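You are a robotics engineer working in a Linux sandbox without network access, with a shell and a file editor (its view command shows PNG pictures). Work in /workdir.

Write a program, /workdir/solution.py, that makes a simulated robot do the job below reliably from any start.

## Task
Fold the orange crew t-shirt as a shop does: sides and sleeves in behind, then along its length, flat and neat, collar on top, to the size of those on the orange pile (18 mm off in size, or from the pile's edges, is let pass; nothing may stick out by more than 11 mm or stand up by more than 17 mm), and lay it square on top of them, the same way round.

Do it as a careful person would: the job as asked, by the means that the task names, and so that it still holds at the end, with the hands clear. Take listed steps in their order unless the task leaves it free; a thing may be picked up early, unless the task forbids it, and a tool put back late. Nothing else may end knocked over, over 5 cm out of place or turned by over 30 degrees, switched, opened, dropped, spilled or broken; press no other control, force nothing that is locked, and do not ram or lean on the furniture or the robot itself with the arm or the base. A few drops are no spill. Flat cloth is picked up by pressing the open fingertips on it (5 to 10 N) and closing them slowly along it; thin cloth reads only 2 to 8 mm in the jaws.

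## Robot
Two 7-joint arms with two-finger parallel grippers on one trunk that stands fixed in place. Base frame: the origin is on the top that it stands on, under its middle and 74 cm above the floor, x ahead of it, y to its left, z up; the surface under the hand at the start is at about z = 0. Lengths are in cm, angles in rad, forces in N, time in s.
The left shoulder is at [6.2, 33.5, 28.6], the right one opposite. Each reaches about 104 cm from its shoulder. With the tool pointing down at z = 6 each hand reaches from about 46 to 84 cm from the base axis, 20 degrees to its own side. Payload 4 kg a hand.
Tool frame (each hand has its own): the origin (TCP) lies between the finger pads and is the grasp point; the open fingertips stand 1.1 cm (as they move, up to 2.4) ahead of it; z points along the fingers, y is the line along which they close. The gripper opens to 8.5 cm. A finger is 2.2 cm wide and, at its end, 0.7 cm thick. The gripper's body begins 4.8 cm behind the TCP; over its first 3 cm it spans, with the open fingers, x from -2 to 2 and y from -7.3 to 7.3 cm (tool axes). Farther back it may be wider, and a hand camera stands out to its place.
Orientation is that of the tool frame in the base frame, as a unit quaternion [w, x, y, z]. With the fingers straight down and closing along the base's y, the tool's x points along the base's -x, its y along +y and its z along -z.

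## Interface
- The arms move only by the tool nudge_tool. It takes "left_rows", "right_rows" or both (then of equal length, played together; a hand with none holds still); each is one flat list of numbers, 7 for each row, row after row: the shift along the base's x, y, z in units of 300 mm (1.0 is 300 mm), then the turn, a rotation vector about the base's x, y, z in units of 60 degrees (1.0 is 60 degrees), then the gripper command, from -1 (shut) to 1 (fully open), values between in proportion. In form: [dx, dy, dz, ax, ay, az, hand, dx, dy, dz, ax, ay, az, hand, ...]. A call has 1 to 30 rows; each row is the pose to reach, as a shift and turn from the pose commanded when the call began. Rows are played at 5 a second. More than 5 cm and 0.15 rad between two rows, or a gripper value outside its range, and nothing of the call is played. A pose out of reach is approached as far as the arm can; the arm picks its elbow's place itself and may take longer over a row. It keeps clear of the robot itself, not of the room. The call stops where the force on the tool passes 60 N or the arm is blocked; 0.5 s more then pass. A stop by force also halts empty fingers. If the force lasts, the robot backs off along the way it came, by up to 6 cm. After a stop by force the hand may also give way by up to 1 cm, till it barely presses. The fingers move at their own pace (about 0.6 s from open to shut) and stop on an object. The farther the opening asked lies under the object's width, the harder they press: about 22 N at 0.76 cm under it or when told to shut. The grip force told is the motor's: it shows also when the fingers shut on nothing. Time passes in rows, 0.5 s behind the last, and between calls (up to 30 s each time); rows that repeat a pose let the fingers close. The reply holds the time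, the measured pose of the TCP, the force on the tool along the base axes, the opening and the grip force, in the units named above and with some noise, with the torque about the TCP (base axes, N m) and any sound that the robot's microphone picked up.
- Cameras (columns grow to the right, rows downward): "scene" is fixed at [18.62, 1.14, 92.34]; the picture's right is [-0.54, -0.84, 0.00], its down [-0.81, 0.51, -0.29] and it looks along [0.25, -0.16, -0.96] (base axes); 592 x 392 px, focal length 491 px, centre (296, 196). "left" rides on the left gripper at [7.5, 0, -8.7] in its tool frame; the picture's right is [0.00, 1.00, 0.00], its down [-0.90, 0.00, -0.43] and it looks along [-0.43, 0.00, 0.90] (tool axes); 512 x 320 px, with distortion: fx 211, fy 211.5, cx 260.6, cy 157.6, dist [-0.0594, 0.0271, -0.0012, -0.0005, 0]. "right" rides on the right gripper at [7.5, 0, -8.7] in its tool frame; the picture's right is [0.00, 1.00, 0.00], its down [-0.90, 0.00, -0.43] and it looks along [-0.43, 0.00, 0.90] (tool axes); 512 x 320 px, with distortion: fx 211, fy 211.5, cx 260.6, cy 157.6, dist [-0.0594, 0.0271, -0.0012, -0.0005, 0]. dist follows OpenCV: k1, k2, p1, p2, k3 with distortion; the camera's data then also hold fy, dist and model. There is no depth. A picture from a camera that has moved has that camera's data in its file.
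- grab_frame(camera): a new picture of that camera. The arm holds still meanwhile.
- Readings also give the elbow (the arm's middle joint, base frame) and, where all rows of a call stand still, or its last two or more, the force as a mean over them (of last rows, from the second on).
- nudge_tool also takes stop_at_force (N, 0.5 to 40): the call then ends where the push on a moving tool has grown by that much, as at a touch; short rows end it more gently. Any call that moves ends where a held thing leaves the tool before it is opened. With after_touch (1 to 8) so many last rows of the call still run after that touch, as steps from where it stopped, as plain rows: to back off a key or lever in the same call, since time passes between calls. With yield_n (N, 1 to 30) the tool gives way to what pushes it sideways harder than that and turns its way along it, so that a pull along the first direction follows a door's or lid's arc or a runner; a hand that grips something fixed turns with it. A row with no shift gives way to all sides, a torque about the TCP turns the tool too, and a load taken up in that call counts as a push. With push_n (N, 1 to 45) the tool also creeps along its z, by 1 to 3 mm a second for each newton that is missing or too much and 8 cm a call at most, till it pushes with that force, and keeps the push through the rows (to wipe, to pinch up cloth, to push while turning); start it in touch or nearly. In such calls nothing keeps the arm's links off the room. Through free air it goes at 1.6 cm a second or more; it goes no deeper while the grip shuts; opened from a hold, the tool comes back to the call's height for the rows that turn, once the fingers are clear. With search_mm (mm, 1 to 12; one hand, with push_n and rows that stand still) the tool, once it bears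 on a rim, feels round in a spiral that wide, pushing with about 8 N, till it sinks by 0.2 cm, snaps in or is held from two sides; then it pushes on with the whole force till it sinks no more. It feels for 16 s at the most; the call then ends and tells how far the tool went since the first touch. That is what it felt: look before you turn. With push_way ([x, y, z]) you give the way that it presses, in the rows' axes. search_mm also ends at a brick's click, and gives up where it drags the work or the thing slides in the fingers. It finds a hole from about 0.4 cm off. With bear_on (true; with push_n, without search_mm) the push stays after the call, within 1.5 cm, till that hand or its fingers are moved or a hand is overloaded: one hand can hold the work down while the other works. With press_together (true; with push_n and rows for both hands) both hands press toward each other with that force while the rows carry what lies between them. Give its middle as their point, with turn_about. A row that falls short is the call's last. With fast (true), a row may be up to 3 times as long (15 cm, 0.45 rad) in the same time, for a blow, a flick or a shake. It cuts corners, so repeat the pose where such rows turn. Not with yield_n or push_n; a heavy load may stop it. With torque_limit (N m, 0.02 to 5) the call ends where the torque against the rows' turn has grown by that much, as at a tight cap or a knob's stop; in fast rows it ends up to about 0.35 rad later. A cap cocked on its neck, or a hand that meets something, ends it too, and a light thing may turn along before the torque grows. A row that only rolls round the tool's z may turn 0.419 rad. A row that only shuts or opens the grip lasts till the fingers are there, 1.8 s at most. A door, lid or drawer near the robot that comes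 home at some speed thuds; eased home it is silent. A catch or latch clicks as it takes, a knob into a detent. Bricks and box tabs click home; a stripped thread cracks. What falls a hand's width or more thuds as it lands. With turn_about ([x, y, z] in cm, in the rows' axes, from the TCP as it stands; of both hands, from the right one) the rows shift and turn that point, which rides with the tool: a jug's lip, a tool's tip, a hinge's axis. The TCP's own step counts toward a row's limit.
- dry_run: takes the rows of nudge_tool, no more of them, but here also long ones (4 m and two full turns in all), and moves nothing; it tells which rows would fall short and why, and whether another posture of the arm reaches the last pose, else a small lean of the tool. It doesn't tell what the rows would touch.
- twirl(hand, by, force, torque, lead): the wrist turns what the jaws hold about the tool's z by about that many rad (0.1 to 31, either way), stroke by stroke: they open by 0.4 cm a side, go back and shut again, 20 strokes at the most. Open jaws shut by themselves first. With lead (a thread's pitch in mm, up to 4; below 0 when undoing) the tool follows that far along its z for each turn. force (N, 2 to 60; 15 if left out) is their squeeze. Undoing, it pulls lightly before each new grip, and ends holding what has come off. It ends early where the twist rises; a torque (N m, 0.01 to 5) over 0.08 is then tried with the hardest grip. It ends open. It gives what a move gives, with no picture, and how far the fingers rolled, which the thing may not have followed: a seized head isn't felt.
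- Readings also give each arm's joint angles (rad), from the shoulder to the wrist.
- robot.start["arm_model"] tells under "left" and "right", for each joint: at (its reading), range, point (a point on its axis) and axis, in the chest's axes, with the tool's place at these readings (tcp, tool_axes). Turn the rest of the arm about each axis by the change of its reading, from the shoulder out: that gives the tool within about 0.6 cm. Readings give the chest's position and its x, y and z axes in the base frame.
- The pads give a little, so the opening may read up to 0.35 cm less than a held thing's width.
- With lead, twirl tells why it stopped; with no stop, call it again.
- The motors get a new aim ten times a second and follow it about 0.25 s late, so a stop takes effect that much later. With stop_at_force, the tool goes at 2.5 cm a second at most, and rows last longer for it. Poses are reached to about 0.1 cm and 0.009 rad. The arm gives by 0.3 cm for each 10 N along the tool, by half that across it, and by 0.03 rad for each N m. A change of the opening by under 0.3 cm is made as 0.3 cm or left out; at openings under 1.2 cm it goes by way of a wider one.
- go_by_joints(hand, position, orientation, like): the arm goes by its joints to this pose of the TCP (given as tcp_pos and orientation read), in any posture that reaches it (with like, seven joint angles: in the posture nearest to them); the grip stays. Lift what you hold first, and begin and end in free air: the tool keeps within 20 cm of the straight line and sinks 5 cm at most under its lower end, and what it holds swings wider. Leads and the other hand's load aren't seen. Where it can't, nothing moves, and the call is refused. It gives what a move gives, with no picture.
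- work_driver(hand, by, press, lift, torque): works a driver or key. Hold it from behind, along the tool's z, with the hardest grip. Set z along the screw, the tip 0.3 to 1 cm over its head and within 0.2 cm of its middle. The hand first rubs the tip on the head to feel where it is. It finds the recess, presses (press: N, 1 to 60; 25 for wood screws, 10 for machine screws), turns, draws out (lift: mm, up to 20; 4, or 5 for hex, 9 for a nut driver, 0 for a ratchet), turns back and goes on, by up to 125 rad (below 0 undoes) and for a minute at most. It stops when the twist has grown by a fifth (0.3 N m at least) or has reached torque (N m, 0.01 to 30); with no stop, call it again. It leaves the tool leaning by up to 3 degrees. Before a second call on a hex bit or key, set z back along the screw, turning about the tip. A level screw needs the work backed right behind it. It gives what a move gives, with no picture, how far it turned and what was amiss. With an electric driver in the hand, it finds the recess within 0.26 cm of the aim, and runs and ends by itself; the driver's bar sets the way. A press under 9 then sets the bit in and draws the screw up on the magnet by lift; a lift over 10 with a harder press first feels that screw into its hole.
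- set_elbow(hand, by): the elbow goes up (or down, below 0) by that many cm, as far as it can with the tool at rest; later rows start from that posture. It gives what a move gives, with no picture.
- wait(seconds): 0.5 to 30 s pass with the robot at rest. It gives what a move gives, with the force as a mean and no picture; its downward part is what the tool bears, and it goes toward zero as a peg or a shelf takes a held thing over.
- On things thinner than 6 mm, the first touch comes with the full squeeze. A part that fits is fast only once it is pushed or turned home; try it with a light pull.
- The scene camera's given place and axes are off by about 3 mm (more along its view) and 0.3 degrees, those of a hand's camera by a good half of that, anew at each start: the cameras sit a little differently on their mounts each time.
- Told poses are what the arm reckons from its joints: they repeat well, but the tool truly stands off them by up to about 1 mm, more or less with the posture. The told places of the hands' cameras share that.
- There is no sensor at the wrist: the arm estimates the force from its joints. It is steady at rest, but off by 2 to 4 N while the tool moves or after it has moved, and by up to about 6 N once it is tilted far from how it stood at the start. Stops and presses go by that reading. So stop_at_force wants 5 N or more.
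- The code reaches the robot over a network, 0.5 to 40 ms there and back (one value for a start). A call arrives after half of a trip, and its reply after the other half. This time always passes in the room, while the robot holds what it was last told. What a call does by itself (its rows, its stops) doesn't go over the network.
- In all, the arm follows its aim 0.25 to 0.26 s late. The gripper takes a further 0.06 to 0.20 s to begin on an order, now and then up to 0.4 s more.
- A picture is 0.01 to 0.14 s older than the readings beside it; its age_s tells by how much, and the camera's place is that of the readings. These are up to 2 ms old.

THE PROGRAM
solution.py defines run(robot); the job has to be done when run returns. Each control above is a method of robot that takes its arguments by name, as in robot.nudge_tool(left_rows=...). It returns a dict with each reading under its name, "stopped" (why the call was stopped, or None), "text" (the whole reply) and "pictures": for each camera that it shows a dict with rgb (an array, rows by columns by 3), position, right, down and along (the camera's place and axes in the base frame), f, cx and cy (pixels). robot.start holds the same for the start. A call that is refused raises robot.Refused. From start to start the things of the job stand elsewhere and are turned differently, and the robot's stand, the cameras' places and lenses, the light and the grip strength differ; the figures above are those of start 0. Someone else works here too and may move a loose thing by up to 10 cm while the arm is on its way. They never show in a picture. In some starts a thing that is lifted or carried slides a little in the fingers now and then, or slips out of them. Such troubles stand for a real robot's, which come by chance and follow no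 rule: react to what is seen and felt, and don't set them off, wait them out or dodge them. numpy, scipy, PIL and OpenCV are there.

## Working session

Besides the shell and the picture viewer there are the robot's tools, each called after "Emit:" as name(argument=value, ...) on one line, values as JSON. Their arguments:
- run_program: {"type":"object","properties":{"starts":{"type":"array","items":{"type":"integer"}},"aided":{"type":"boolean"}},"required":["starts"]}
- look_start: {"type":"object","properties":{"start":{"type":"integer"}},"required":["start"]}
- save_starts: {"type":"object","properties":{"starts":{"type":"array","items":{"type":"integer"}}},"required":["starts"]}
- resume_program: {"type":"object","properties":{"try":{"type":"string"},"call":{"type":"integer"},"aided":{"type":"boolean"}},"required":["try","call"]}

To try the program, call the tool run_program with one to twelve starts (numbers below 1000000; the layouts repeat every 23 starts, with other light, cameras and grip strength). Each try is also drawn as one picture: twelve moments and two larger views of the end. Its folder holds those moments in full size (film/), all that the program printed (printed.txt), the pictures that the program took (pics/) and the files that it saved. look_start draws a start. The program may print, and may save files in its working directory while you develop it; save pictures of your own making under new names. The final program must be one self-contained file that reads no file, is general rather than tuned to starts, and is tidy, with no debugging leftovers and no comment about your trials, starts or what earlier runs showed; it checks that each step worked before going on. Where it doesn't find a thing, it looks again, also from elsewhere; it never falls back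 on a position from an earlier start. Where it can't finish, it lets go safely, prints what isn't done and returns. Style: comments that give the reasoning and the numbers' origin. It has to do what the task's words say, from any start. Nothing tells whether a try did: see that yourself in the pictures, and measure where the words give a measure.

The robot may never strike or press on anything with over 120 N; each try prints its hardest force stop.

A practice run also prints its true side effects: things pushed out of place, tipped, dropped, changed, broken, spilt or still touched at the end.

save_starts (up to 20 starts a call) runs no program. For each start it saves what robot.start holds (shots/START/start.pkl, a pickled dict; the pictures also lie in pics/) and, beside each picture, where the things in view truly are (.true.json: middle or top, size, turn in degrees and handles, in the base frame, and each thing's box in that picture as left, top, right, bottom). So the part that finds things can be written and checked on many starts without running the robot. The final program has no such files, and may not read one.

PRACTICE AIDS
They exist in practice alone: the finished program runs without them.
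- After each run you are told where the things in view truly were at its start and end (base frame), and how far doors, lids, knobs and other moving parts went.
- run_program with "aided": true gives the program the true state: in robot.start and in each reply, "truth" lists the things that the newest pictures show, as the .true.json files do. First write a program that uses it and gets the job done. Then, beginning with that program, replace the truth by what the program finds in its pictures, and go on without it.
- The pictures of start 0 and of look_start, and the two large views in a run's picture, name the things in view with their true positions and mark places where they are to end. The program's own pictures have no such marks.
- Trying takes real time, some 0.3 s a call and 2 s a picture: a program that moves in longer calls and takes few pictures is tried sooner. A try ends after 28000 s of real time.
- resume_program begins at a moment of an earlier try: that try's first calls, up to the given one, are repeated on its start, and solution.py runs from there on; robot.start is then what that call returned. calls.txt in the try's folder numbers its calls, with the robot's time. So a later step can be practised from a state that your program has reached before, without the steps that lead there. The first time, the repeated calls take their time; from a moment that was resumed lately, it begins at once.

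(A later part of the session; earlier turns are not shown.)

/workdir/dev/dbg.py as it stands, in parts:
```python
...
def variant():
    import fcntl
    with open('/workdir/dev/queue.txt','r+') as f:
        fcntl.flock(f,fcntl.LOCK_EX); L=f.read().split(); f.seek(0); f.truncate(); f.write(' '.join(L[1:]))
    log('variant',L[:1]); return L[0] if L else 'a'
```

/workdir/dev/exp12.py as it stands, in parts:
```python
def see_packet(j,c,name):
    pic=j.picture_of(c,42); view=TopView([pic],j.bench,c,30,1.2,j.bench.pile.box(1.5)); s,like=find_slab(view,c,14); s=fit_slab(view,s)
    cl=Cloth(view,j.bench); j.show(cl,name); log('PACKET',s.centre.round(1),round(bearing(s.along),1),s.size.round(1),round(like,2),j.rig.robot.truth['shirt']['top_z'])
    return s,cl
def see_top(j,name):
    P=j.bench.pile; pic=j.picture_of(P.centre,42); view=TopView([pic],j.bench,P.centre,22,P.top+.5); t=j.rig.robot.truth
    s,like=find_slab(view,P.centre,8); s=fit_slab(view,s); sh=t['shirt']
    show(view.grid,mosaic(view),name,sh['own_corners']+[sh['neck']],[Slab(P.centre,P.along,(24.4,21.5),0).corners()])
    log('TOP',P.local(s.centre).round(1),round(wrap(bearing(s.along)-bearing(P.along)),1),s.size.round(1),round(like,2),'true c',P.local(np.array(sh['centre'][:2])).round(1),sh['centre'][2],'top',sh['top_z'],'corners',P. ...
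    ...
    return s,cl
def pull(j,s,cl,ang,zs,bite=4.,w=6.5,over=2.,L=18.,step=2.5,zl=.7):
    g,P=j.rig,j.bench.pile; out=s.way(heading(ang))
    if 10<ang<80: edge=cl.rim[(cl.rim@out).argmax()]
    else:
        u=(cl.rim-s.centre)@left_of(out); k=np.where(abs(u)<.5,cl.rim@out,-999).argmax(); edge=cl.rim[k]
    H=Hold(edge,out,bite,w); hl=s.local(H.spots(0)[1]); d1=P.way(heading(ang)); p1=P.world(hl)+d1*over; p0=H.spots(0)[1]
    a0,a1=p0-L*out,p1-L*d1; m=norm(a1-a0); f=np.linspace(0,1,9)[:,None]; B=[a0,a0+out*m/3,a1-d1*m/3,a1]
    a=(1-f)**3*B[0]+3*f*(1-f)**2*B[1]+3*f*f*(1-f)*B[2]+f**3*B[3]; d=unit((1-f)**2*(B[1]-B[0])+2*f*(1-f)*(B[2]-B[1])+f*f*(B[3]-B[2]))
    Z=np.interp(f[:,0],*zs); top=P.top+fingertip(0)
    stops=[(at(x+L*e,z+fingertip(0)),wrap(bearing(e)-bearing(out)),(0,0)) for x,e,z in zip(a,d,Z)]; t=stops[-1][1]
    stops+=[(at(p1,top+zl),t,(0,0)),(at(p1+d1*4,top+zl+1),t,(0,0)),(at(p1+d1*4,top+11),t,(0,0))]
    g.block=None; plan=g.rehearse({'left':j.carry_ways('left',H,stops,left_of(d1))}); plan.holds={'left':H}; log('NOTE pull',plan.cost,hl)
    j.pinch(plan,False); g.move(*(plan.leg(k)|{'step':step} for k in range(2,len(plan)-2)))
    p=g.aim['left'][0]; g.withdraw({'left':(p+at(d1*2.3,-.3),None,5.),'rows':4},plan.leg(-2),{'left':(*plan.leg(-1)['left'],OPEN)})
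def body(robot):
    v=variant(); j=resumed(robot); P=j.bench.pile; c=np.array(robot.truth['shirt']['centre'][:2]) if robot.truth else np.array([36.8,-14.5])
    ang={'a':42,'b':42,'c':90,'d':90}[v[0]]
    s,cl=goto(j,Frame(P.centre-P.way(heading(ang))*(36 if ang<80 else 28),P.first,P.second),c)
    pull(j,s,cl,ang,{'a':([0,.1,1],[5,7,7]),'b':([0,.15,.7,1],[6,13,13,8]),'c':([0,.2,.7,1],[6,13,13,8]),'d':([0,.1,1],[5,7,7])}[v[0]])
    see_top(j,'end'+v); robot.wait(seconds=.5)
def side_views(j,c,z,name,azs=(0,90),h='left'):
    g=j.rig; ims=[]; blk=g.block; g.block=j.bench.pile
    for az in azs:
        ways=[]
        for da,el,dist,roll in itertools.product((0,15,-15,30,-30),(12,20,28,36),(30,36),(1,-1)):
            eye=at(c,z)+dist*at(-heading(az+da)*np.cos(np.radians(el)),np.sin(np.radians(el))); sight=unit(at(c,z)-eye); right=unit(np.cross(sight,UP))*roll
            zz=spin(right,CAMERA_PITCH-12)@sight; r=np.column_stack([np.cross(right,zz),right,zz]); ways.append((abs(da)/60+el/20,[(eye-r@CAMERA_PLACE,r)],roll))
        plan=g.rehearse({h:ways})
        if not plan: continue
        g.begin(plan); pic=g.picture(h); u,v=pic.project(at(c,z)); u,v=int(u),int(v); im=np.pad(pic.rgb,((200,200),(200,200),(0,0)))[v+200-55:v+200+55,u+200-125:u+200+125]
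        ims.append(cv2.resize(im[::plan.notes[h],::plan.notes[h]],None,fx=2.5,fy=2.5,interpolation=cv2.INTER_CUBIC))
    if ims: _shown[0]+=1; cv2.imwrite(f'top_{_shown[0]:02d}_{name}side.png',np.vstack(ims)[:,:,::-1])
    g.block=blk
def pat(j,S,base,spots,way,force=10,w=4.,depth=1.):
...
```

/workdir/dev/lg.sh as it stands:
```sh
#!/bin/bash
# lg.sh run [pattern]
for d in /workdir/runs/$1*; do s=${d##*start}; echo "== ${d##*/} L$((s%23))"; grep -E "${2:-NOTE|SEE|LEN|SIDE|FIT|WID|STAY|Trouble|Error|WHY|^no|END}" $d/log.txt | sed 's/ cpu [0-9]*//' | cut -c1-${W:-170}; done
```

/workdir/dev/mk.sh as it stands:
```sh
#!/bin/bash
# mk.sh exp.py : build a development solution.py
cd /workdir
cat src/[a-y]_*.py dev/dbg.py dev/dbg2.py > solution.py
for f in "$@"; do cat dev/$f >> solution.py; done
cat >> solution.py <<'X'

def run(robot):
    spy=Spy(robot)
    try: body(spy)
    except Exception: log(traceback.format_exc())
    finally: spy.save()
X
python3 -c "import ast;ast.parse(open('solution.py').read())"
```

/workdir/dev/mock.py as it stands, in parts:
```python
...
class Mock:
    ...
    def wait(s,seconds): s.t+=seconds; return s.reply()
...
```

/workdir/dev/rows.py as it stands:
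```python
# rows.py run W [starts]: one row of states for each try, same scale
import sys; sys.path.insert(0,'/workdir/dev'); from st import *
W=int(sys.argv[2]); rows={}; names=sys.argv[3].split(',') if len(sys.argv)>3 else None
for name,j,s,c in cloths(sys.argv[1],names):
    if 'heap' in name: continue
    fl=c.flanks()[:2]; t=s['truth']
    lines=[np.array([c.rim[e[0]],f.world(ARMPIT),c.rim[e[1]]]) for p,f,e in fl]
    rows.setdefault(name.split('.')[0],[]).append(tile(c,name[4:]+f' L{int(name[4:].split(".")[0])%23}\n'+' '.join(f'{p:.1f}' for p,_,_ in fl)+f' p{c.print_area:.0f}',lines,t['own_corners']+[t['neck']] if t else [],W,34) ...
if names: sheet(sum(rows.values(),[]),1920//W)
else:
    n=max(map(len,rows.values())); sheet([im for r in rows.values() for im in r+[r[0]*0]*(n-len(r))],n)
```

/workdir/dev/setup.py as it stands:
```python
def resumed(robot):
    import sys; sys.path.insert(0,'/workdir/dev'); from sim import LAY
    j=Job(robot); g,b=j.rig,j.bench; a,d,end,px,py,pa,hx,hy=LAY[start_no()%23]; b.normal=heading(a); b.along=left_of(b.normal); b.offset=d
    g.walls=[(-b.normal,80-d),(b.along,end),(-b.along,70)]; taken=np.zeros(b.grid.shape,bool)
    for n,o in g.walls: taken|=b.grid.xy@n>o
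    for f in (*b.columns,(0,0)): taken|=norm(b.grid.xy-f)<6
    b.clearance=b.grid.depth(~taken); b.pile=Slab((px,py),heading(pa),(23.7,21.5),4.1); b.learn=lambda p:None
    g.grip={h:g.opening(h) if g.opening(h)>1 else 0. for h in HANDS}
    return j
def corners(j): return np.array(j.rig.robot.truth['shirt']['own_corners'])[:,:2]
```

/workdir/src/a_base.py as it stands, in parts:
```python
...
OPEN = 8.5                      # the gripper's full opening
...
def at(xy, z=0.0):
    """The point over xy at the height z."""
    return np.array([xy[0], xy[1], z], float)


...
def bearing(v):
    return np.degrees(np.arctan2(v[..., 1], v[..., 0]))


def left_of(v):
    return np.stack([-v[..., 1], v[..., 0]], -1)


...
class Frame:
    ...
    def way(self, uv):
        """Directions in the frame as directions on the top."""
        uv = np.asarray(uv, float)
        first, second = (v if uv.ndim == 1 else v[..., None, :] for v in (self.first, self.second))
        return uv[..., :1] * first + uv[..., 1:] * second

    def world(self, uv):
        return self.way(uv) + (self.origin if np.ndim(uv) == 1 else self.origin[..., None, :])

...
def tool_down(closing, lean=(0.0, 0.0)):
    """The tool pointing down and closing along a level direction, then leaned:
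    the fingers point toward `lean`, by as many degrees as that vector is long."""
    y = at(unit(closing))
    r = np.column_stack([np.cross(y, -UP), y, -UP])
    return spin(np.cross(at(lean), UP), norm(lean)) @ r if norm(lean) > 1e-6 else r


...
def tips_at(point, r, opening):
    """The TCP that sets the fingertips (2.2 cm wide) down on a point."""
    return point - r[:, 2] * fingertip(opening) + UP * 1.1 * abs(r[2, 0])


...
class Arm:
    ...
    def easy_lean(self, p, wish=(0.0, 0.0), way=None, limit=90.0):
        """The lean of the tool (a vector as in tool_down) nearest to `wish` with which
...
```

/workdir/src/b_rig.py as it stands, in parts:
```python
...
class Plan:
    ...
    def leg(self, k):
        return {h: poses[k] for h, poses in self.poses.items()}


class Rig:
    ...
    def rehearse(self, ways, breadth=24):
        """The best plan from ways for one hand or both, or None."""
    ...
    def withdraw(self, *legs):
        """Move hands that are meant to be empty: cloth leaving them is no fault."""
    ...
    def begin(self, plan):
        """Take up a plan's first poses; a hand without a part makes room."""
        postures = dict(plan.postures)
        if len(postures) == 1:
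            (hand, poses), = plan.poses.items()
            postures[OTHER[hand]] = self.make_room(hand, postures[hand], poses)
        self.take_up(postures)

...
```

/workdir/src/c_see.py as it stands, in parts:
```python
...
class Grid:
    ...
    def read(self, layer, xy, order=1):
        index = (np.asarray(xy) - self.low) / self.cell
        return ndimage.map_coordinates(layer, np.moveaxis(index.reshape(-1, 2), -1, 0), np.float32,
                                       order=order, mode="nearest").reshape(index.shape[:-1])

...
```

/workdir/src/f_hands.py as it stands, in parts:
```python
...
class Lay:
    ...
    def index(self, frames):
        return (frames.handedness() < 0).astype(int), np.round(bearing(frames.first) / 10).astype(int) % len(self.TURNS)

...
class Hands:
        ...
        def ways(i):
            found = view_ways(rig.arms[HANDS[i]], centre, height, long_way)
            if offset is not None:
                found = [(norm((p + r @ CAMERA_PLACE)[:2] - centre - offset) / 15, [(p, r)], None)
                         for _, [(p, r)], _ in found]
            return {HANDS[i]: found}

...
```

```bash
cd /workdir; cat dev/sim.py dev/hooks.py dev/mock.py dev/t20.py dev/t23.py dev/t21.py dev/t22.py; python3 dev/rows.py '061*' 200
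```

```text
# sim.py layouts : run solution.py on the kinematic mock with drawn pictures
import sys,os,time; sys.path.insert(0,'/workdir/dev')
from mock import Mock
import numpy as np,cv2,json
from scipy.spatial.transform import Rotation
LAY={0:(0,59,63,31.6,28.5,23,42,-2),1:(0,53.5,58,32,29,-30,33,-17),2:(-45,38.4,119,68.1,52.4,-54,52,32),3:(0,48.6,63,31.2,30,5,27,-8),4:(-45,38.4,82,46.7,35,-27,20,-4),5:(-45,38.4,119,75,51,-36,55,28),6:(0,48.6,48,29,21,6,27,-27),7:(-45,38.4,107,70.7,48.5,-40,42,21),8:(0,38.6,123,15,86,6,17,58),9:(-45,33.4,98,51.9,40.8,-71,36,14),10:(-45,43.5,108,69.5,47.1,-12,38,12),11:(-45,33.4,106,53,46,-28,41,15),12:(-45,43.5,113,72,53,-50,48,19),13:(-45,33.4,115,60,53.3,-52,52,23),14:(0,58.6,104,35.8,67.7,17,40,40),15:(-45,38.4,102,54.4,37.1,-66,37,11),16:(-45,33.4,117,67.7,53.9,-37,47,30),17:(-45,33.4,117,72,58,-36,56,38),18:(0,53.6,48,24.3,13.8,1,31,-23),19:(0,53.6,68,34.4,38.7,-23,32,3),20:(-45,38.4,112,66.6,41.2,-19,47,24),21:(-45,38.4,83,43.6,28.3,-71,27,0),22:(-45,38.4,112,67.5,50.9,-30,46,12)}
class Sim(Mock):
    def __init__(s,ns,L):
        super().__init__(ns,L,Sim.draw); a,s.d,s.end,px,py,pa,hx,hy=LAY[L]; H=ns['heading']; s.n=H(a); s.pile=ns['Slab']((px,py),H(pa),(23.7,21.5),4.1)
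        s.poly=np.array([hx,hy])+H(np.arange(0,360,40))*np.array([13,9,10,9,11,9,10,8,9])[:,None]; s.slab=None; s.z=0; s.rays={}
    def set_elbow(s,hand,by):
        p,R=s.A[hand].forward(s.q[hand])[:2]; s.q[hand]=s.A[hand].postures(p,R,np.array([.2])); return s.reply()
    def reply(s):
        r=super().reply()
        for h in s.A: r[h+'_elbow']=s.A[h].forward(s.q[h])[2][0,3].tolist()
        return r
    def draw(s,cam):
        d=dict(s.start['pictures'][cam]); ns=s.ns
        if cam!='scene':
            p,R=(v[0] for v in s.A[cam].forward(s.q[cam])[:2])
            d.update(position=p+R@[7.5,0,-8.7],right=R@[0,1,0],down=R@[-.902,0,-.432],along=R@[-.432,0,.902],dist=[0]*5)
        h,w=d['rgb'].shape[:2]; v,u=np.mgrid[:h,:w]
        ray=((u-d['cx'])/d['f'])[...,None]*d['right']+((v-d['cy'])/d.get('fy',d['f']))[...,None]*d['down']+d['along']; e=np.array(d['position'])
        hit=lambda z:e[:2]+ray[...,:2]*((z-e[2])/np.minimum(ray[...,2],-1e-2))[...,None]
        xy=hit(0); im=np.zeros((h,w,3),'f4'); im[:]=(190,152,108); dep=s.d-xy@s.n
        im[dep<0]=(185,136,93); im[(dep>82)|(xy@ns['left_of'](s.n)>s.end)]=(150,135,125)
        def slab(S,z):
            im[S.distance(hit(z-1.7 if z>3 else .5))<0]=(205,105,58); k=ns['print_pattern'](S.local(hit(z-.6)))[...,None]; im[:]=im*(1-k)+k*np.array([235,215,200])
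        slab(s.pile,4.1)
        if s.poly is not None:
            m=np.zeros((1000,1000),'u1'); cv2.fillPoly(m,[np.round((s.poly[:,::-1]+100)*4).astype('i4')],1); i=np.clip(np.round((hit(.5)+100)*4),0,999).astype(int)
            im[m[i[...,0],i[...,1]]>0]=(205,105,58)
        if s.slab is not None: slab(s.slab,s.slab.top)
        if getattr(s,'marks',None) is not None: k=ns['print_pattern'](s.marks.local(hit(.5)))[...,None]; im[:]=im*(1-k)+k*np.array([235,215,200])
        d['rgb']=im.astype('u1'); return d
def go(L):
    os.makedirs(f'/tmp/mock_start{L}',exist_ok=True); os.chdir(f'/tmp/mock_start{L}'); os.system('rm -f *')
    ns={}; exec(compile(open('/workdir/solution.py').read(),'solution.py','exec'),ns); m=Sim(ns,L); J=ns['Job']
    def hook(name,f):
        if not hasattr(J,name): return
        old=getattr(J,name)
        def new(self,*a,**k):
            r=old(self,*a,**k); f(r,self,*a); return r
        setattr(J,name,new)
    exec(open('/workdir/dev/hooks.py').read(),{**ns,'hook':hook,'m':m})
    t=time.time(); ns['run'](m)
    L_=open('log.txt').readlines(); pat=sys.argv[2].split(',') if len(sys.argv)>2 else ['NOTE lay']
    return f'== {L} {time.time()-t:.0f}s\n'+''.join(l[:220].rstrip()+'\n' for l in L_ if any(p in l for p in pat))+(''.join(L_[-3:-2]) if any('Traceback' in l for l in L_) else '')
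if __name__=='__main__':
    from multiprocessing import Pool
    Ls=range(23) if sys.argv[1]=='all' else [int(x) for x in sys.argv[1].split(',')]
    with Pool(2) as p:
        for r in p.imap(go,Ls): print(r,end='',flush=True)
def put(f,poly,up=True): m.poly=f.world(poly); m.marks=Frame(f.world((36.4,0)),-f.first,f.second) if up else None
def lay(r,j,plan):
    f,k=plan.frame,plan.kind; d=max(f.local(p[:2])[1] for P in plan.poses.values() for p,_ in P[4:5])
    if k is j.lane: put(f,[(0,-1),(7,15),(7,40),(0,min(56,d-5)),(-7,40),(-7,15)],0)
    elif k is j.diagonal:
        g=Frame(f.origin,f.first*np.random.choice([1,-1]),-f.second); s=shirt_in(g,HEM*MIRROR,TIP)
        uv=f.local(s.world(along_rim(OUTLINE[3:]))); uv[:,1]=np.maximum(uv[:,1]+min(d-36,0),np.minimum(uv[:,1],3*(1-abs(uv[:,0])/32)+1)); put(f,uv,0)
    elif k is j.side:
        s=shirt_in(f,TIP-(0,2.5),HEM-(-2,2)); m.sides=getattr(m,'sides',0)+1
        put(s,np.array([(u,max(v,-7)) for u,v in OUTLINE]),m.sides>1)
    else: put(shirt_in(f,*FOLD_HANDS),STRIP)
def slide(r,j,plan):
    f=plan.frame
    if m.slab is None: put(f,STRIP)
    else: m.slab=Slab(f.origin,f.first,(24.4,21.3),2.5)
def tuck(p,j,*a):
    if p.holds: m.slab=Slab(p.frame.origin,p.frame.first,(24.4,21.3),2.5); m.poly=m.marks=None
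def pull(f,j,*a): m.slab=Slab(m.pile.centre,m.pile.along,(24.4,21.3),6.5)
hook('lay',lay); hook('slide',slide); hook('fold_length',tuck); hook('pull',pull)
# kinematic stand-in for the robot, to catch coding errors before a real try
import pickle,sys,os,numpy as np
from scipy.spatial.transform import Rotation
class Mock:
    class Refused(Exception): pass
    def __init__(s,ns,start=0,render=None):
        import json
        s.start=pickle.load(open(f'/workdir/shots/{start}/start.pkl','rb')); s.ns=ns; s.render=render
        s.start['truth']=sum([json.load(open(f'/workdir/shots/{start}/pics/000_{c}.true.json'))['things'] for c in('scene','left','right')],[])
        s.A={h:ns['Arm'](s.start,h) for h in('left','right')}; s.q={h:np.array([s.start[h+'_joint angles']]) for h in s.A}; s.w={h:8.5 for h in s.A}; s.t=0
    def reply(s):
        r={'time':round(s.t,1),'stopped':None,'text':''}
        for h in s.A:
            p,R=(v[0] for v in s.A[h].forward(s.q[h])[:2]); x,y,z,w=Rotation.from_matrix(R).as_quat()
            r.update({h+'_tcp_pos':p.tolist(),h+'_orientation':[w,x,y,z],h+'_joint angles':s.q[h][0].tolist(),h+'_opening':max(s.w[h],.4),h+'_wrist_force':[0,0,0],h+'_finger_force':20})
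        return r
    def nudge_tool(s,left_rows=None,right_rows=None,**k):
        for h,rows in(('left',left_rows),('right',right_rows)):
            if rows is None: continue
            rows=np.reshape(rows,(-1,7)); assert len(rows)<=30
            p,R=(v[0] for v in s.A[h].forward(s.q[h])[:2])
            for row in rows:
                s.q[h]=s.A[h].follow(s.q[h],(p+row[:3]*30)[None],(Rotation.from_rotvec(row[3:6]*np.pi/3).as_matrix()@R)[None],4); s.w[h]=(row[6]+1)*4.25
            n=len(rows)
        s.t+=n*.2+.5
        return s.reply()
    def go_by_joints(s,hand,position,orientation,like):
        s.t+=1+2.2*np.abs(s.q[hand]-like).max(); s.q[hand]=np.array([like]); return s.reply()
    def wait(s,seconds): s.t+=seconds; return s.reply()
    def grab_frame(s,camera):
        return {'pictures':{camera:s.render(s,camera) if s.render else s.start['pictures'][camera]}}
if __name__=='__main__':
    os.makedirs('/tmp/mock_start0',exist_ok=True); os.chdir('/tmp/mock_start0'); open('log.txt','w')
    ns={}; exec(compile(open('/workdir/solution.py').read(),'solution.py','exec'),ns); ns['run'](Mock(ns))
    print(''.join(l[:160].rstrip()+'\n' for l in open('log.txt').readlines()[-14:]))
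import sys; sys.path.insert(0,'/workdir/dev'); from st import *
ims=[]
for pat in ('058_start469','058_start474','061_start506','061_start508','061_start510','061_start514','061_start519','061_start524'):
    L=list(cloths(pat,['side','diag','strip'])); k=[i for i,x in enumerate(L) if 'strip' in x[0]][0]
    (n0,j,s,c),(n1,j1,s1,c1)=L[k-1],L[k]
    p,shirt,_=c.flanks()[0]; fits=[c.fit(shirt,h.point) for h in fold_holds()]; holds=[h.placed(f) for h,(f,_) in zip(fold_holds(),fits)]
    t=s['truth']; ims.append(tile(c,n0,[f.world(np.r_[OUTLINE,OUTLINE[:1]]) for f,_ in fits]+[h.fingers(0) for h in holds],t['own_corners']+[t['neck']],470,32))
    print(n0,'hem in fit',fits[1][0].local(np.array(t['own_corners'])[:2,:2]).round(1).tolist(),'sh: sleeves,neck',fits[0][0].local(np.array(t['own_corners'][2:]+[t['neck']])[:,:2]).round(1).tolist(),'print',fits[0][0].local(c.print_middle).round(1),round(c.print_area))
    f,l,sd=c1.strip(); t=s1['truth']; print('   strip',f.local(np.array(t['own_corners']+[t['neck']])[:,:2]).round(1).tolist(),f.local(c1.print_middle).round(1),sd[[0,20,40]].round(1).tolist())
    ims.append(tile(c1,n1,[],t['own_corners']+[t['neck']],470,28))
sheet(ims,4)
import sys; sys.path.insert(0,'/workdir/dev'); from st import *
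ims=[]
for name,j,s,c in cloths(sys.argv[1],sys.argv[2].split(',')):
    im=tile(c,name+f' p{c.print_area:.0f}',[c.rim],W=192,half=32); g=c.view.grid; i=((c.centre-g.low)/g.cell).astype(int); n=128
    a=cv2.resize(np.pad(c.view.print*c.mask,200)[i[0]+200-n:i[0]+200+n,i[1]+200-n:i[1]+200+n][::-1,::-1].astype('f4'),(192,192))[...,None]; ims.append((im*(1-a)+a*[255,0,0]).astype('u1'))
sheet(ims,10)
import re,glob,numpy as np
for d in sorted(glob.glob('/workdir/runs/061*')):
    L=open(d+'/log.txt').readlines(); seg=[]; k=0
    for l in L:
        if l.startswith('SEE'):
            if 'SEE side' in l:
                out=[]
                for s in seg:
                    m=re.findall(r'[lr]:\[([^\]]*)\] F\[([^\]]*)\] o([\d.]+)',s)
                    if 'nudge' in s and len(m)==2:
                        p=[np.array(eval(x[0])) for x in m]; out.append((np.linalg.norm(p[0]-p[1]),p[0][2],float(m[0][2]),float(m[1][2])))
                held=[o for o in out if o[2]<2]
                print(d[-3:],k,[x.strip()[9:75] for x in seg if 'NOTE lay' in x][-1],' '.join(f'{o[0]:.1f}' for o in held),held[1][2:])
            seg=[]; k+=1
        else: seg.append(l)
import sys; sys.path.insert(0,'/workdir/dev'); from st import *
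ims=[]
want=['515.4','517.6','519.8','514.4','514.1','519.4','512.5','506.5','474.5','507.4']
for name,j,s,c in cloths('061_start51[24579],061_start50[67],058_start474'):
    if not any(name[4:].startswith(w) for w in want): continue
    v=c.view; g=v.grid; P=g.points(v.z); best=np.full(g.shape,np.inf); Y=np.zeros(g.shape); R=Y.copy(); Bl=Y.copy()
    for p in v.pictures:
        seen,r,y,b=p.sample(P,p.redness,p.yellowness,np.log(p.rgb[...,2].astype('f4')+4)); w=j.bench.wood_colour(p)
        co=np.where(seen,p.coarseness(P)+.25*norm(P[...,:2]-p.eye[:2])/p.eye[2],np.inf); k=co<best; best[k]=co[k]
        ring=seen&(c.depth<-2)&(c.depth>-8)&v.on_top
        Y[k]=(y-w[1])[k]; R[k]=(r-w[0])[k]; Bl[k]=(b-np.median(b[ring]))[k] if ring.any() else 0
    ims.append(tile(c,name,W=240,half=30))
    i=((c.centre-g.low)/g.cell).astype(int); n=120
    for lay,sc in((R,1.5),(Y-.6*R,2.5),(Bl,1.)):
        a=np.pad(lay,200)[i[0]+200-n:i[0]+200+n,i[1]+200-n:i[1]+200+n][::-1,::-1]; ims.append(cv2.applyColorMap(np.clip(128+255*sc*a/2*1.5,0,255).astype('u1'),cv2.COLORMAP_JET))
sheet(ims,8)
```

View /workdir/dev/v.png

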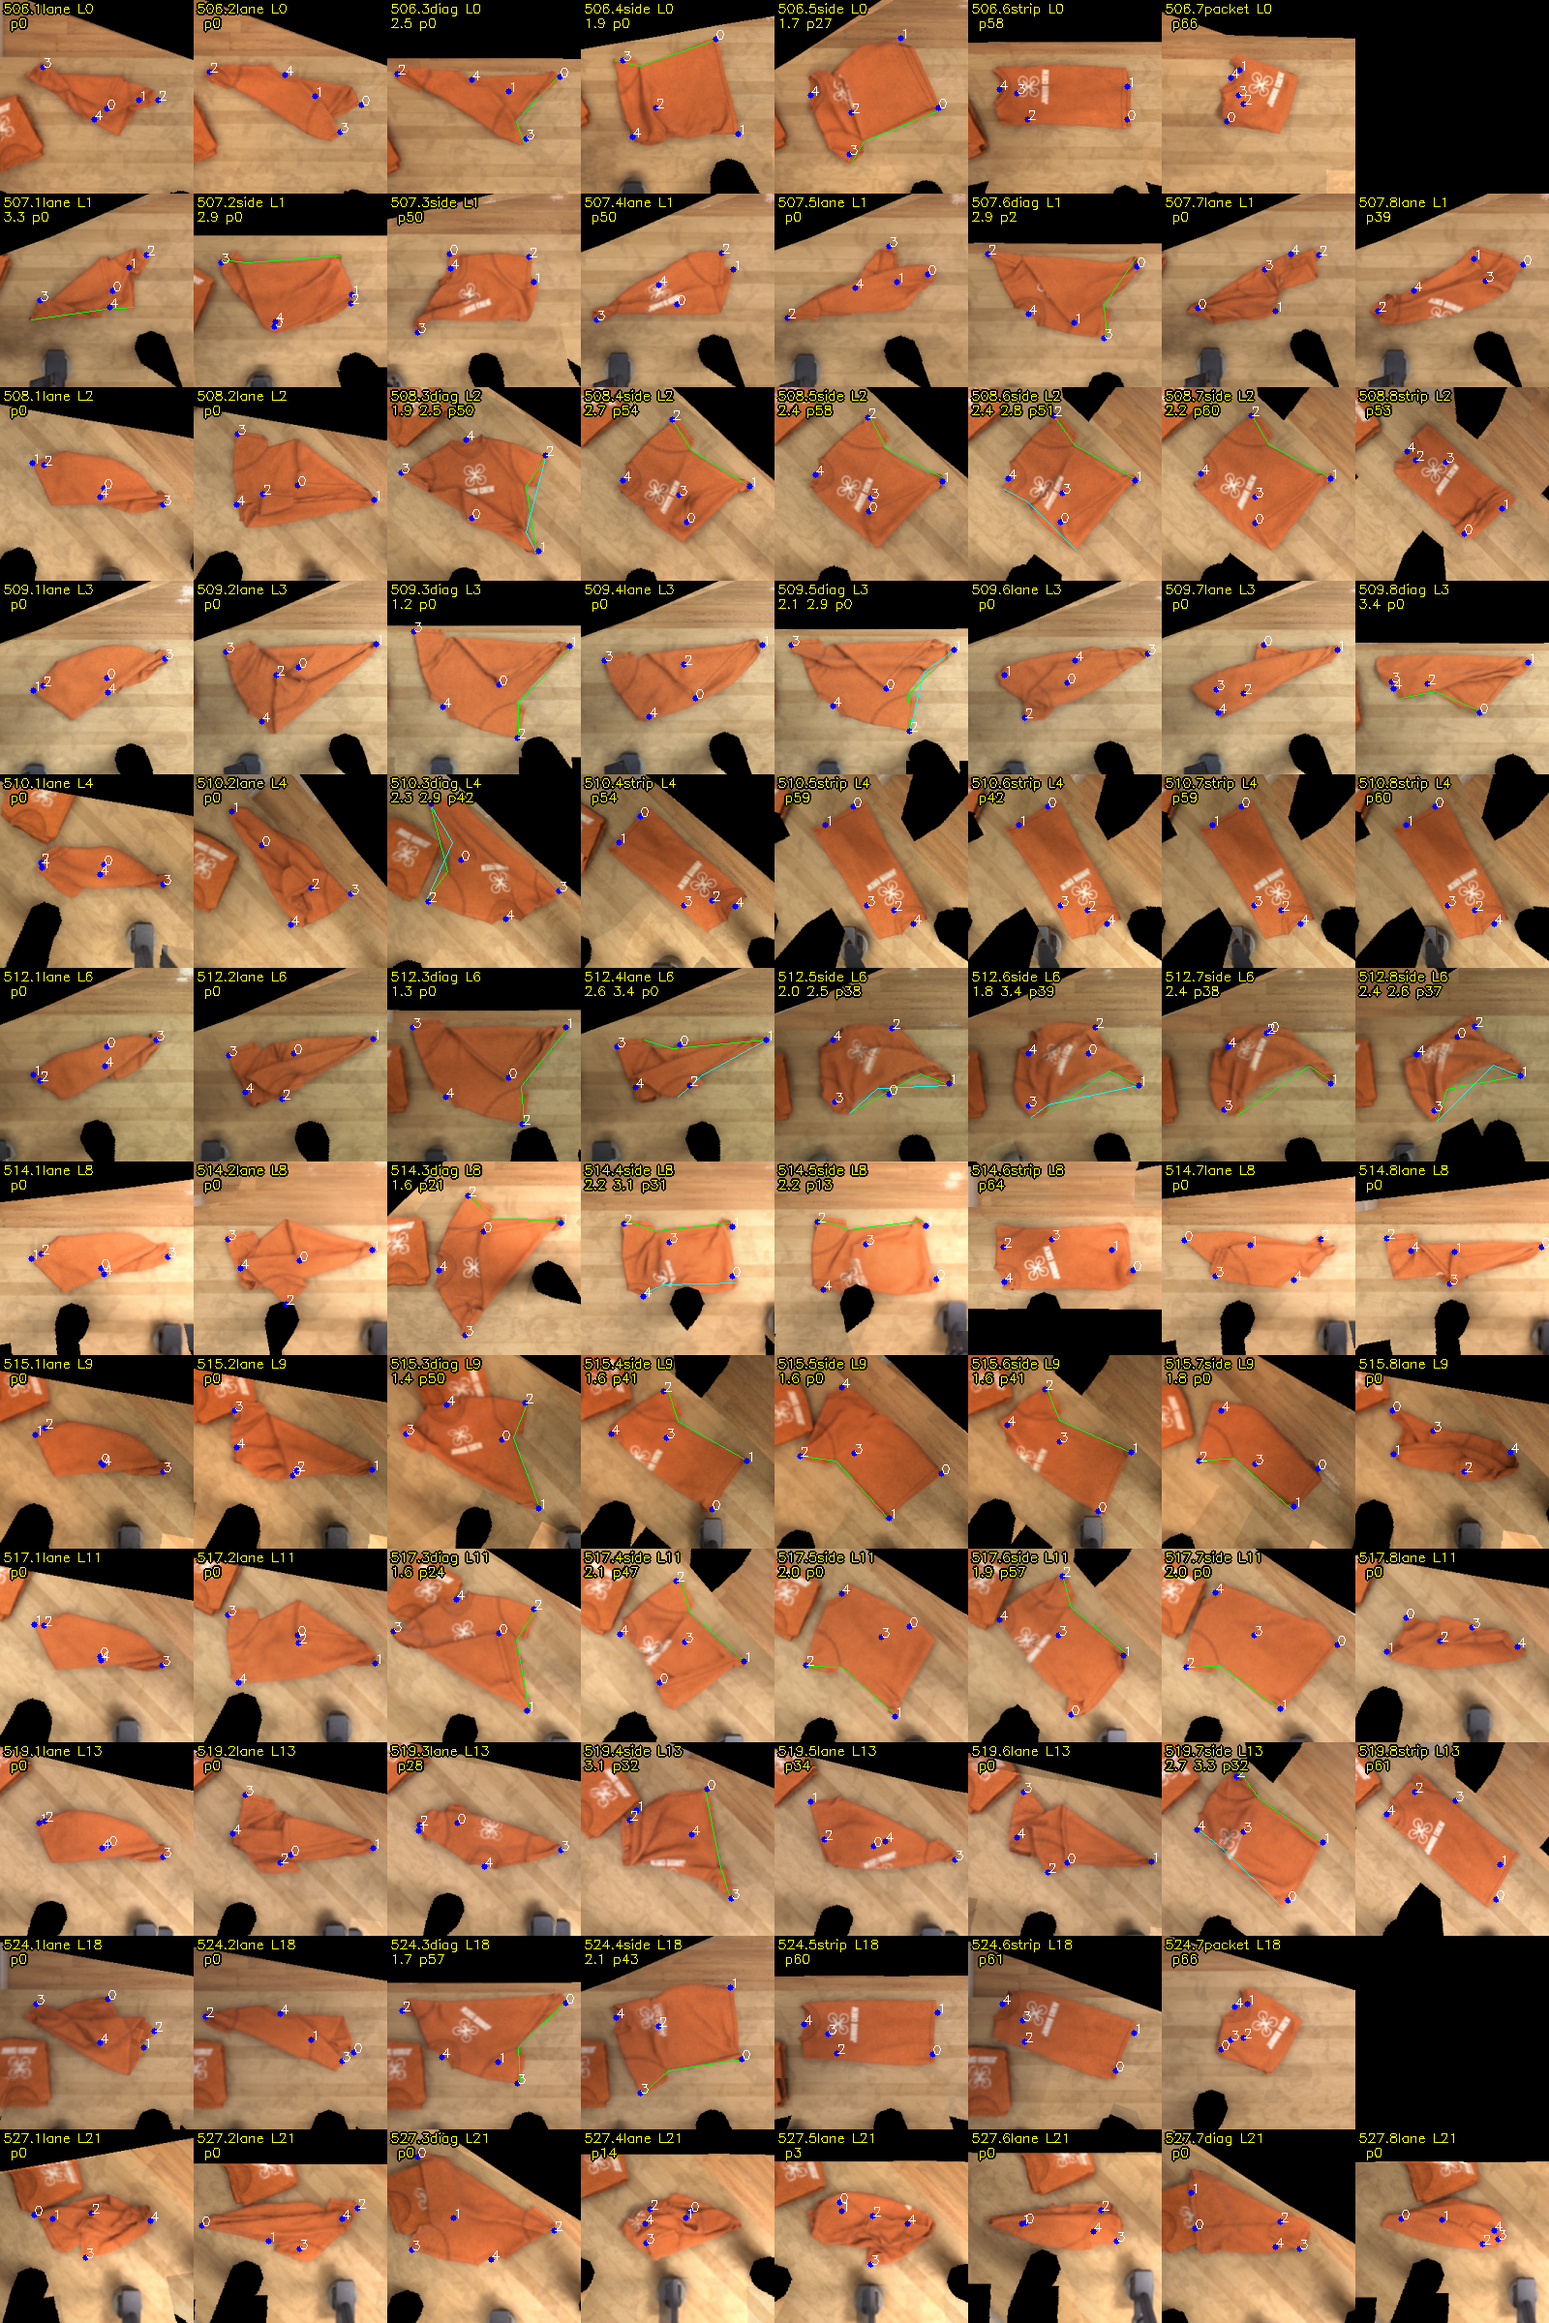

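```bash
cd /workdir; W=330 dev/lg.sh 063 'PACKET|TOP|NOTE'; W=330 dev/lg.sh 064 'PACKET|TOP|NOTE|^#'; cat dev/tt.py
```

```text
== 063_start60 L14
PACKET [ 36.7 -14.6] -91.4 [25.2 22.4] 0.95 3.5
NOTE slide ('left',) [7.9, 60.3] 67.77 2.84 1.81
PACKET [44.8 45. ] -24.6 [25.  22.3] 0.88 3.9
NOTE slide ('left',) [-0.9, -4.5] 52.01 0.25 0.0
PACKET [43.9 40.9] 25.8 [25.1 22.2] 0.93 3.5
NOTE slide ('left',) [0.1, 0.0] -10.94 0.01 0.0
PACKET [44.2 41. ] 17.2 [25.  22.2] 0.91 3.5
NOTE pull 0.010880947677981435 [-0.36006439  6.98567014]
TOP [-0.3  1.5] 1.6 [24.  23.5] 0.84 true c [0.2 1.4] 5.5 top 8.3 corners [[10.5, -8.2], [8.5, 10.9], [-12.0, 10.3], [-8.9, -10.7]] own [[-9.9, -3.1], [-9.2, 7.5], [-1.7, -4.8], [-6.2, 1.0], [-11.3, 5.8]] [4.5, 4.5, 5.2, 6.2, 4.3] pile [35.8, 67.7, 3.1] 107.0
== 064_start60 L14
#1 go_by  t=329.1 real=2 l:[38.8, 40.0, 32.1] F[0.5, 1.0, -0.8] o8.48 
#2 pic[0] left  [[35.5, 34.3, 0.5], [32.9, 43.2, 0.6], [44.0, 34.8, 1.1], [38.0, 39.2, 1.6]] [31.3, 40.9, 0.2] 0.28 3.5
PACKET [44.1 41. ] 17.2 [25.1 22.2] 0.92 3.5
#3 go_by  t=333.3 real=2 l:[49.4, 23.5, 10.7] F[0.9, 0.6, 0.0] o8.48 
#4 pic[1] left  [[35.5, 34.3, 0.5], [32.9, 43.2, 0.6], [44.0, 34.8, 1.1], [38.0, 39.2, 1.6]] [31.3, 40.9, 0.2] 0.28 3.5
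#5 go_by  t=336.6 real=2 l:[48.0, 33.0, 35.0] F[-0.6, 2.8, -0.1] o8.48 
#6 go_by  t=341.0 real=2 l:[27.7, 23.4, 12.0] F[1.6, 0.3, -0.9] o8.48 
#7 pic[2] left  [[35.5, 34.3, 0.5], [32.9, 43.2, 0.6], [44.0, 34.8, 1.1], [38.0, 39.2, 1.6]] [31.3, 40.9, 0.2] 0.28 3.5
#8 go_by  t=345.7 real=2 l:[48.0, 33.0, 35.0] F[-0.1, 1.4, -0.3] o8.48 
#9 go_by  t=349.4 real=2 l:[37.0, 64.0, 12.0] F[-0.2, 1.9, 0.9] o8.48 
#10 pic[3] left  [[35.5, 34.3, 0.5], [32.9, 43.2, 0.6], [44.0, 34.8, 1.1], [38.0, 39.2, 1.6]] [31.3, 40.9, 0.2] 0.28 3.5
NOTE pull 0.022320312793397745 [0.36093494 8.3763744 ]
#11 go_by  t=353.6 real=2 l:[41.3, 51.2, 11.1] F[-0.4, 2.8, -0.9] o8.48 
#12 nudge  t=355.3 real=4 l:[41.4, 51.2, 2.7] F[-1.1, -0.5, 8.6] o5.08 
#13 nudge  t=356.8 real=8 l:[42.1, 49.3, 3.1] F[-1.1, 4.3, 9.4] o0.27 
#14 nudge  t=361.7 real=19 l:[33.6, 76.3, 7.2] F[0.7, 0.0, -0.6] o0.27 
#15 nudge  t=363.0 real=5 l:[32.9, 78.5, 6.9] F[0.5, -0.2, -0.5] o5.0 
#16 nudge  t=363.7 real=2 l:[32.4, 80.1, 8.2] F[-0.5, 0.7, -2.1] o5.0 
#17 nudge  t=364.6 real=2 l:[32.3, 80.1, 17.6] F[-0.9, 0.2, -1.7] o8.53 
#18 go_by  t=367.4 real=1 l:[30.4, 65.8, 32.0] F[-1.3, 0.3, -0.5] o8.53 
#19 pic[4] left  [[42.2, 43.6, 1.5], [31.7, 48.7, 1.8], [35.8, 59.8, 5.0], [38.1, 49.4, 1.4]] [25.3, 62.9, 4.3] 0.35 8.4
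TOP [0.2 0.3] -1.7 [23. 21.] 0.81 true c [ 0.7 -7.7] 4.2 top 8.4 corners [[13.1, -11.1], [2.6, 9.3], [-10.3, 4.0], [1.7, -26.8]] own [[-0.9, -24.9], [-9.5, -17.0], [-2.3, -7.6], [-3.2, -18.2], [-11.4, -1.5]] [1.5, 1.8, 5.0, 1.4, 4.3] pile [35.7, 68.1, 3.1] 107.0
#20 go_by  t=371.1 real=2 l:[17.5, 67.1, 14.7] F[0.9, -0.6, 0.4] o8.53 
#21 pic[5] left  [[42.2, 43.6, 1.5], [31.7, 48.7, 1.8], [35.8, 59.8, 5.0], [38.1, 49.4, 1.4]] [25.3, 62.9, 4.3] 0.35 8.4
#22 go_by  t=377.6 real=3 l:[41.1, 50.2, 14.7] F[1.7, 0.3, 0.4] o8.53 
#23 pic[6] left  [[42.2, 43.6, 1.5], [31.7, 48.7, 1.8], [35.8, 59.8, 5.0], [38.1, 49.4, 1.4]] [25.3, 62.9, 4.3] 0.35 8.4
#24 go_by  t=383.1 real=2 l:[24.8, 78.0, 19.4] F[-0.8, 0.7, -0.7] o8.53 
#25 pic[7] left  [[42.2, 43.6, 1.5], [31.7, 48.7, 1.8], [35.8, 59.8, 5.0], [38.1, 49.4, 1.4]] [25.3, 62.9, 4.3] 0.35 8.4
#26 go_by  t=387.8 real=2 l:[42.8, 77.2, 16.8] F[0.2, 1.8, -1.0] o8.53 
#27 nudge  t=388.7 real=0 l:[42.9, 77.2, 11.8] F[0.0, 1.6, 0.3] o4.03 
#28 nudge  t=390.0 real=1 l:[42.8, 77.2, 7.1] F[0.7, 1.3, 0.5] o4.03 
#29 nudge  t=390.8 real=0 l:[42.8, 77.2, 11.9] F[0.8, 2.9, -1.7] o4.03 
#30 nudge  t=391.8 real=0 l:[44.8, 70.5, 11.8] F[-0.1, 2.2, -0.3] o4.03 
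#31 nudge  t=393.1 real=2 l:[44.9, 70.5, 7.1] F[0.9, 0.8, 0.0] o4.03 
#32 nudge  t=393.8 real=2 l:[44.9, 70.5, 11.8] F[0.1, 0.7, -1.6] o4.03 
#33 nudge  t=394.6 real=1 l:[46.9, 63.8, 11.8] F[-0.3, 0.9, -0.6] o4.03 
#34 nudge  t=395.9 real=3 l:[46.9, 63.8, 7.2] F[-0.9, 1.2, 0.3] o4.03 
#35 nudge  t=396.8 real=3 l:[46.9, 63.8, 11.9] F[0.1, 2.3, 0.0] o4.03 
#36 nudge  t=398.1 real=1 l:[33.8, 74.4, 11.9] F[0.3, 1.4, -0.7] o4.03 
#37 nudge  t=399.4 real=3 l:[33.8, 74.5, 7.1] F[-0.4, 0.3, -0.6] o4.03 
#38 nudge  t=400.1 real=3 l:[33.7, 74.5, 11.9] F[0.1, 1.6, -0.3] o4.03 
#39 nudge  t=401.0 real=1 l:[33.7, 74.4, 17.9] F[0.7, 0.7, -0.7] o8.53 
#40 go_by  t=402.9 real=1 l:[30.3, 65.8, 32.1] F[-0.5, 2.0, -1.3] o8.53 
#41 pic[8] left  [[42.2, 43.6, 1.5], [31.7, 48.7, 1.8], [35.9, 59.8, 5.0], [38.1, 49.4, 1.4]] [25.4, 63.0, 4.3] 0.35 8.2
TOP [0.3 0.3] -1.1 [23.1 21. ] 0.8 true c [ 0.7 -7.7] 4.1 top 8.2 corners [[13.2, -11.1], [2.9, 9.4], [-10.4, 4.1], [1.7, -26.8]] own [[-0.9, -24.9], [-9.5, -17.0], [-2.2, -7.6], [-3.2, -18.2], [-11.3, -1.5]] [1.5, 1.8, 5.0, 1.4, 4.3] pile [35.7, 68.1, 3.1] 107.0
#42 wait  t=404.1 real=0 l:[30.3, 65.8, 32.0] F[-0.5, 1.9, -1.2] o8.53 r:[48.0, -33.0, 35.0] F[-0.1, 2.1, 0.5] o8.53 
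# tt.py cols size glob... : sheet of top views (cropped about the middle by CROP)
import sys,glob,cv2,numpy as np,os,re
c,W=int(sys.argv[1]),int(sys.argv[2]); k=float(os.environ.get('CROP',1))
key=lambda f:[int(x) for x in re.findall(r'\d+',f)]
fs=sorted({f for g in sys.argv[3:] for f in glob.glob('/workdir/runs/'+g)},key=key); ims=[]
for f in fs:
    a=cv2.imread(f); h,w=a.shape[:2]; a=a[int(h*(1-k)/2):int(h*(1+k)/2),int(w*(1-k)/2):int(w*(1+k)/2)]
    s=W/max(a.shape[:2]); a=cv2.resize(a,None,fx=s,fy=s,interpolation=cv2.INTER_AREA)[:W,:W]; im=np.zeros((W,W,3),'u1'); im[:a.shape[0],:a.shape[1]]=a
    d=f.split('/')[-2]; t=f"{d[:3]}s{d.split('start')[1]}L{key(d)[1]%23} {f.split('/')[-1][:-4].replace('top_','')}"
    cv2.putText(im,t,(3,13),0,.45,(0,0,0),3); cv2.putText(im,t,(3,13),0,.45,(0,255,255),1); ims.append(im)
while len(ims)%c: ims.append(ims[0]*0)
cv2.imwrite('/workdir/dev/v.png',np.vstack([np.hstack(ims[i:i+c]) for i in range(0,len(ims),c)]))
```

```bash
cd /workdir; python3 - <<'E'
s=open('dev/exp12.py').read()
a=s.index('def body(robot):'); b=s.index('def side_views'); c=s.rindex('def body(robot):')
s=s[:a]+s[b:c]
s=s.replace("step=2.5,zl=.7):","step=2.5,zl=.7,wipe=5.,zw=1.2):")
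a=s.index("    p=g.aim['left'][0]; g.withdraw"); b=s.index('def side_views')
s=s[:a]+'''    r=g.aim['left'][1]; T=lambda d,z,w:(tips_at(at(p1+d1*d,P.top+z),r,w),None,w)
    g.withdraw({'left':T(2.3,zl,5.),'rows':5},{'left':T(2.3+wipe,zw,5.),'step':1.2},{'left':T(2.3+wipe,10,OPEN)})
'''+s[b:]
s+='''
def wipe(j,P,a,b,way,z,w=3.):
    g=j.rig; g.block=None; ways=[]
    for flip in(1,-1):
        cl=P.way(way)*flip; r=tool_down(cl,g.arms['left'].easy_lean(at(P.world(a),P.top+2),way=left_of(cl),limit=36))
        ways.append((0,[(tips_at(at(P.world(uv),P.top+h),r,w),r) for uv,h in((a,10),(a,z),(b,z),(b,10))],None))
    plan=g.rehearse({'left':ways}); g.begin(plan)
    g.withdraw({'left':(*plan.leg(1)['left'],w)},plan.leg(2)|{'step':1.2},{'left':(*plan.leg(3)['left'],OPEN)})
def body(robot):
    v=variant(); j=resumed(robot); P=j.bench.pile; c=np.array(robot.truth['shirt']['centre'][:2]); A=bearing(P.first)
    s,cl=see_packet(j,c,'p')
    pull(j,s,cl,90,([0,.2,.7,1],[6,13,13,8]),over=.5,**{'g':dict(bite=4,w=6.5,zl=.9,zw=1.2),'h':dict(bite=3.4,w=6,zl=.5,zw=.7)}[v[0]])
    see_top(j,'end'+v); side_views(j,P.centre,5.5,'end',(A,A-90))
    wipe(j,P,(0,2),(0,14),(1,0),{'g':1.,'h':.6}[v[0]],w=5.)
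    see_top(j,'wipe'+v)
    pat(j,P,P.top,[(10,6),(10,-6),(-8,0),(0,8)],(0,1),depth=.1)
    see_top(j,'pat'+v); side_views(j,P.centre,5.5,'pat',(A,A-90)); robot.wait(seconds=.5)
'''
open('dev/exp13.py','w').write(s)
E
echo "g h" > dev/queue.txt; dev/mk.sh setup.py exp13.py
```

```text
(no output)
```

Emit:
resume_program(try="063_start60", call=156, aided=true)

```text
start 60: the program ran to its end; ended at 398 s after 42 calls; force stops 0; side effects: none; picture: runs/066_start60/film.png
truly, at the start (base frame, cm): orange crew t-shirt middle [39.8, 39.5, 3.0], its own corners (two of the hem, then the upper outer ends) [[47.7, 38.4, 0.2], [40.6, 42.5, 0.5], [40.0, 48.2, 0.1], [46.3, 31.3, 0.1]], the middle of its top edge [29.7, 40.8, 0.9], 18% lying open; folded orange t-shirt middle [35.8, 67.7, 3.1], turned 107.0 degrees; folded orange t-shirt middle [34.8, 66.4, 1.0], turned 105.0 degrees
truly, at the end (base frame, cm): orange crew t-shirt middle [33.7, 75.5, 4.3], its own corners (two of the hem, then the upper outer ends) [[25.7, 66.3, 4.5], [22.5, 77.2, 3.1], [33.7, 69.2, 5.0], [27.5, 73.2, 6.1]], the middle of its top edge [21.3, 76.8, 2.2], 26% lying open; folded orange t-shirt middle [35.8, 67.7, 3.1], turned 107.0 degrees; folded orange t-shirt middle [34.8, 66.4, 1.0], turned 105.0 degrees; parts bin middle [-9.5, 93.5, 6.3], turned 92.0 degrees
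```

Emit:
resume_program(try="063_start60", call=156, aided=true)

```text
start 60: the program ran to its end; ended at 400 s after 42 calls; force stops 0; side effects: none; picture: runs/067_start60/film.png
truly, at the start (base frame, cm): orange crew t-shirt middle [39.8, 39.5, 3.0], its own corners (two of the hem, then the upper outer ends) [[47.7, 38.4, 0.2], [40.6, 42.5, 0.5], [40.0, 48.2, 0.1], [46.3, 31.3, 0.1]], the middle of its top edge [29.7, 40.8, 0.9], 18% lying open; folded orange t-shirt middle [35.8, 67.7, 3.1], turned 107.0 degrees; folded orange t-shirt middle [34.8, 66.4, 1.0], turned 105.0 degrees
truly, at the end (base frame, cm): orange crew t-shirt middle [34.1, 75.7, 4.3], its own corners (two of the hem, then the upper outer ends) [[26.3, 66.7, 4.5], [22.8, 76.7, 3.8], [34.5, 69.5, 5.0], [28.2, 73.0, 5.9]], the middle of its top edge [21.8, 75.9, 2.9], 25% lying open; folded orange t-shirt middle [35.8, 67.7, 3.1], turned 107.0 degrees; folded orange t-shirt middle [34.8, 66.4, 1.0], turned 105.0 degrees; parts bin middle [-9.5, 93.5, 6.3], turned 92.0 degrees
```

```bash
cd /workdir; for r in 066 067; do W=300 dev/lg.sh $r 'TOP|NOTE|Error|o0\.'; done; python3 dev/tt.py 6 320 '06[67]*/top_*'
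```

```text
== 066_start60 L14
NOTE pull 0.010836538878851729 [0.27949157 6.9770752 ]
#5 nudge  t=334.8 real=12 l:[42.5, 48.0, 3.1] F[-1.5, 5.2, 11.9] o0.67 
#6 nudge  t=339.7 real=37 l:[33.9, 75.0, 7.6] F[0.2, 3.3, 2.8] o0.61 
TOP [-0.1  2.8] 1.2 [23.5 21. ] 0.7 true c [0.3 0.9] 5.6 top 9.0 corners [[8.9, -9.5], [6.2, 11.4], [-12.3, 9.5], [-8.2, -12.4]] own [[-9.8, -5.4], [-9.4, 5.8], [-1.4, -5.3], [-6.0, -0.2], [-9.9, 5.4]] [4.6, 4.7, 5.1, 6.3, 4.4] pile [35.8, 67.7, 3.1] 107.0
TOP [-0.3  2.1] -5.8 [23.8 24.6] 0.51 true c [0.2 8.1] 4.4 top 9.4 corners [[6.7, -3.3], [7.8, 15.7], [-12.8, 15.3], [-8.4, -5.6]] own [[-9.9, 1.6], [-9.9, 12.8], [-1.5, 2.0], [-6.2, 7.7], [-11.4, 12.8]] [4.5, 3.2, 5.0, 6.2, 2.4] pile [35.8, 67.7, 3.1] 107.0
TOP [0.  3.3] 86.8 [25.9 23.8] 0.55 true c [0.3 8.1] 4.3 top 9.3 corners [[6.9, -3.3], [8.1, 15.7], [-12.7, 15.5], [-8.5, -5.5]] own [[-10.1, 1.6], [-9.9, 13.0], [-1.6, 2.0], [-6.3, 7.7], [-11.2, 12.9]] [4.5, 3.1, 5.0, 6.1, 2.2] pile [35.8, 67.7, 3.1] 107.0
== 067_start60 L14
NOTE pull 0.01080682877436331 [0.27949157 7.5770752 ]
#5 nudge  t=335.0 real=8 l:[42.3, 48.5, 3.2] F[-1.2, 3.7, 10.6] o0.48 
#6 nudge  t=339.9 real=24 l:[33.8, 75.6, 7.4] F[0.7, 2.0, 7.1] o0.4 
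TOP [-0.1  2.6] -0.6 [23.6 21. ] 0.73 true c [0.6 0.6] 5.5 top 8.6 corners [[9.7, -9.6], [9.2, 10.5], [-12.2, 9.1], [-8.9, -11.7]] own [[-9.4, -5.5], [-9.2, 5.5], [-0.8, -5.8], [-5.7, -0.8], [-10.1, 4.2]] [4.6, 4.9, 5.1, 6.1, 4.3] pile [35.8, 67.7, 3.1] 107.0
TOP [-0.   2.1] 89.3 [23.6 23. ] 0.5 true c [0.7 8.1] 4.4 top 9.1 corners [[9.1, -1.3], [10.0, 14.7], [-12.0, 15.8], [-8.7, -4.5]] own [[-9.4, 2.0], [-9.8, 12.4], [-0.8, 2.1], [-5.7, 7.3], [-10.9, 11.8]] [4.6, 3.8, 5.0, 5.9, 2.9] pile [35.8, 67.7, 3.1] 107.0
TOP [-0.1  2.1] 89.5 [23.6 23.2] 0.51 true c [0.7 8.1] 4.3 top 8.3 corners [[9.6, -1.3], [10.2, 15.1], [-12.0, 15.8], [-8.4, -4.0]] own [[-9.4, 1.8], [-9.8, 12.4], [-0.7, 2.1], [-5.7, 7.3], [-11.0, 11.9]] [4.5, 3.8, 5.0, 5.9, 2.9] pile [35.8, 67.7, 3.1] 107.0
```

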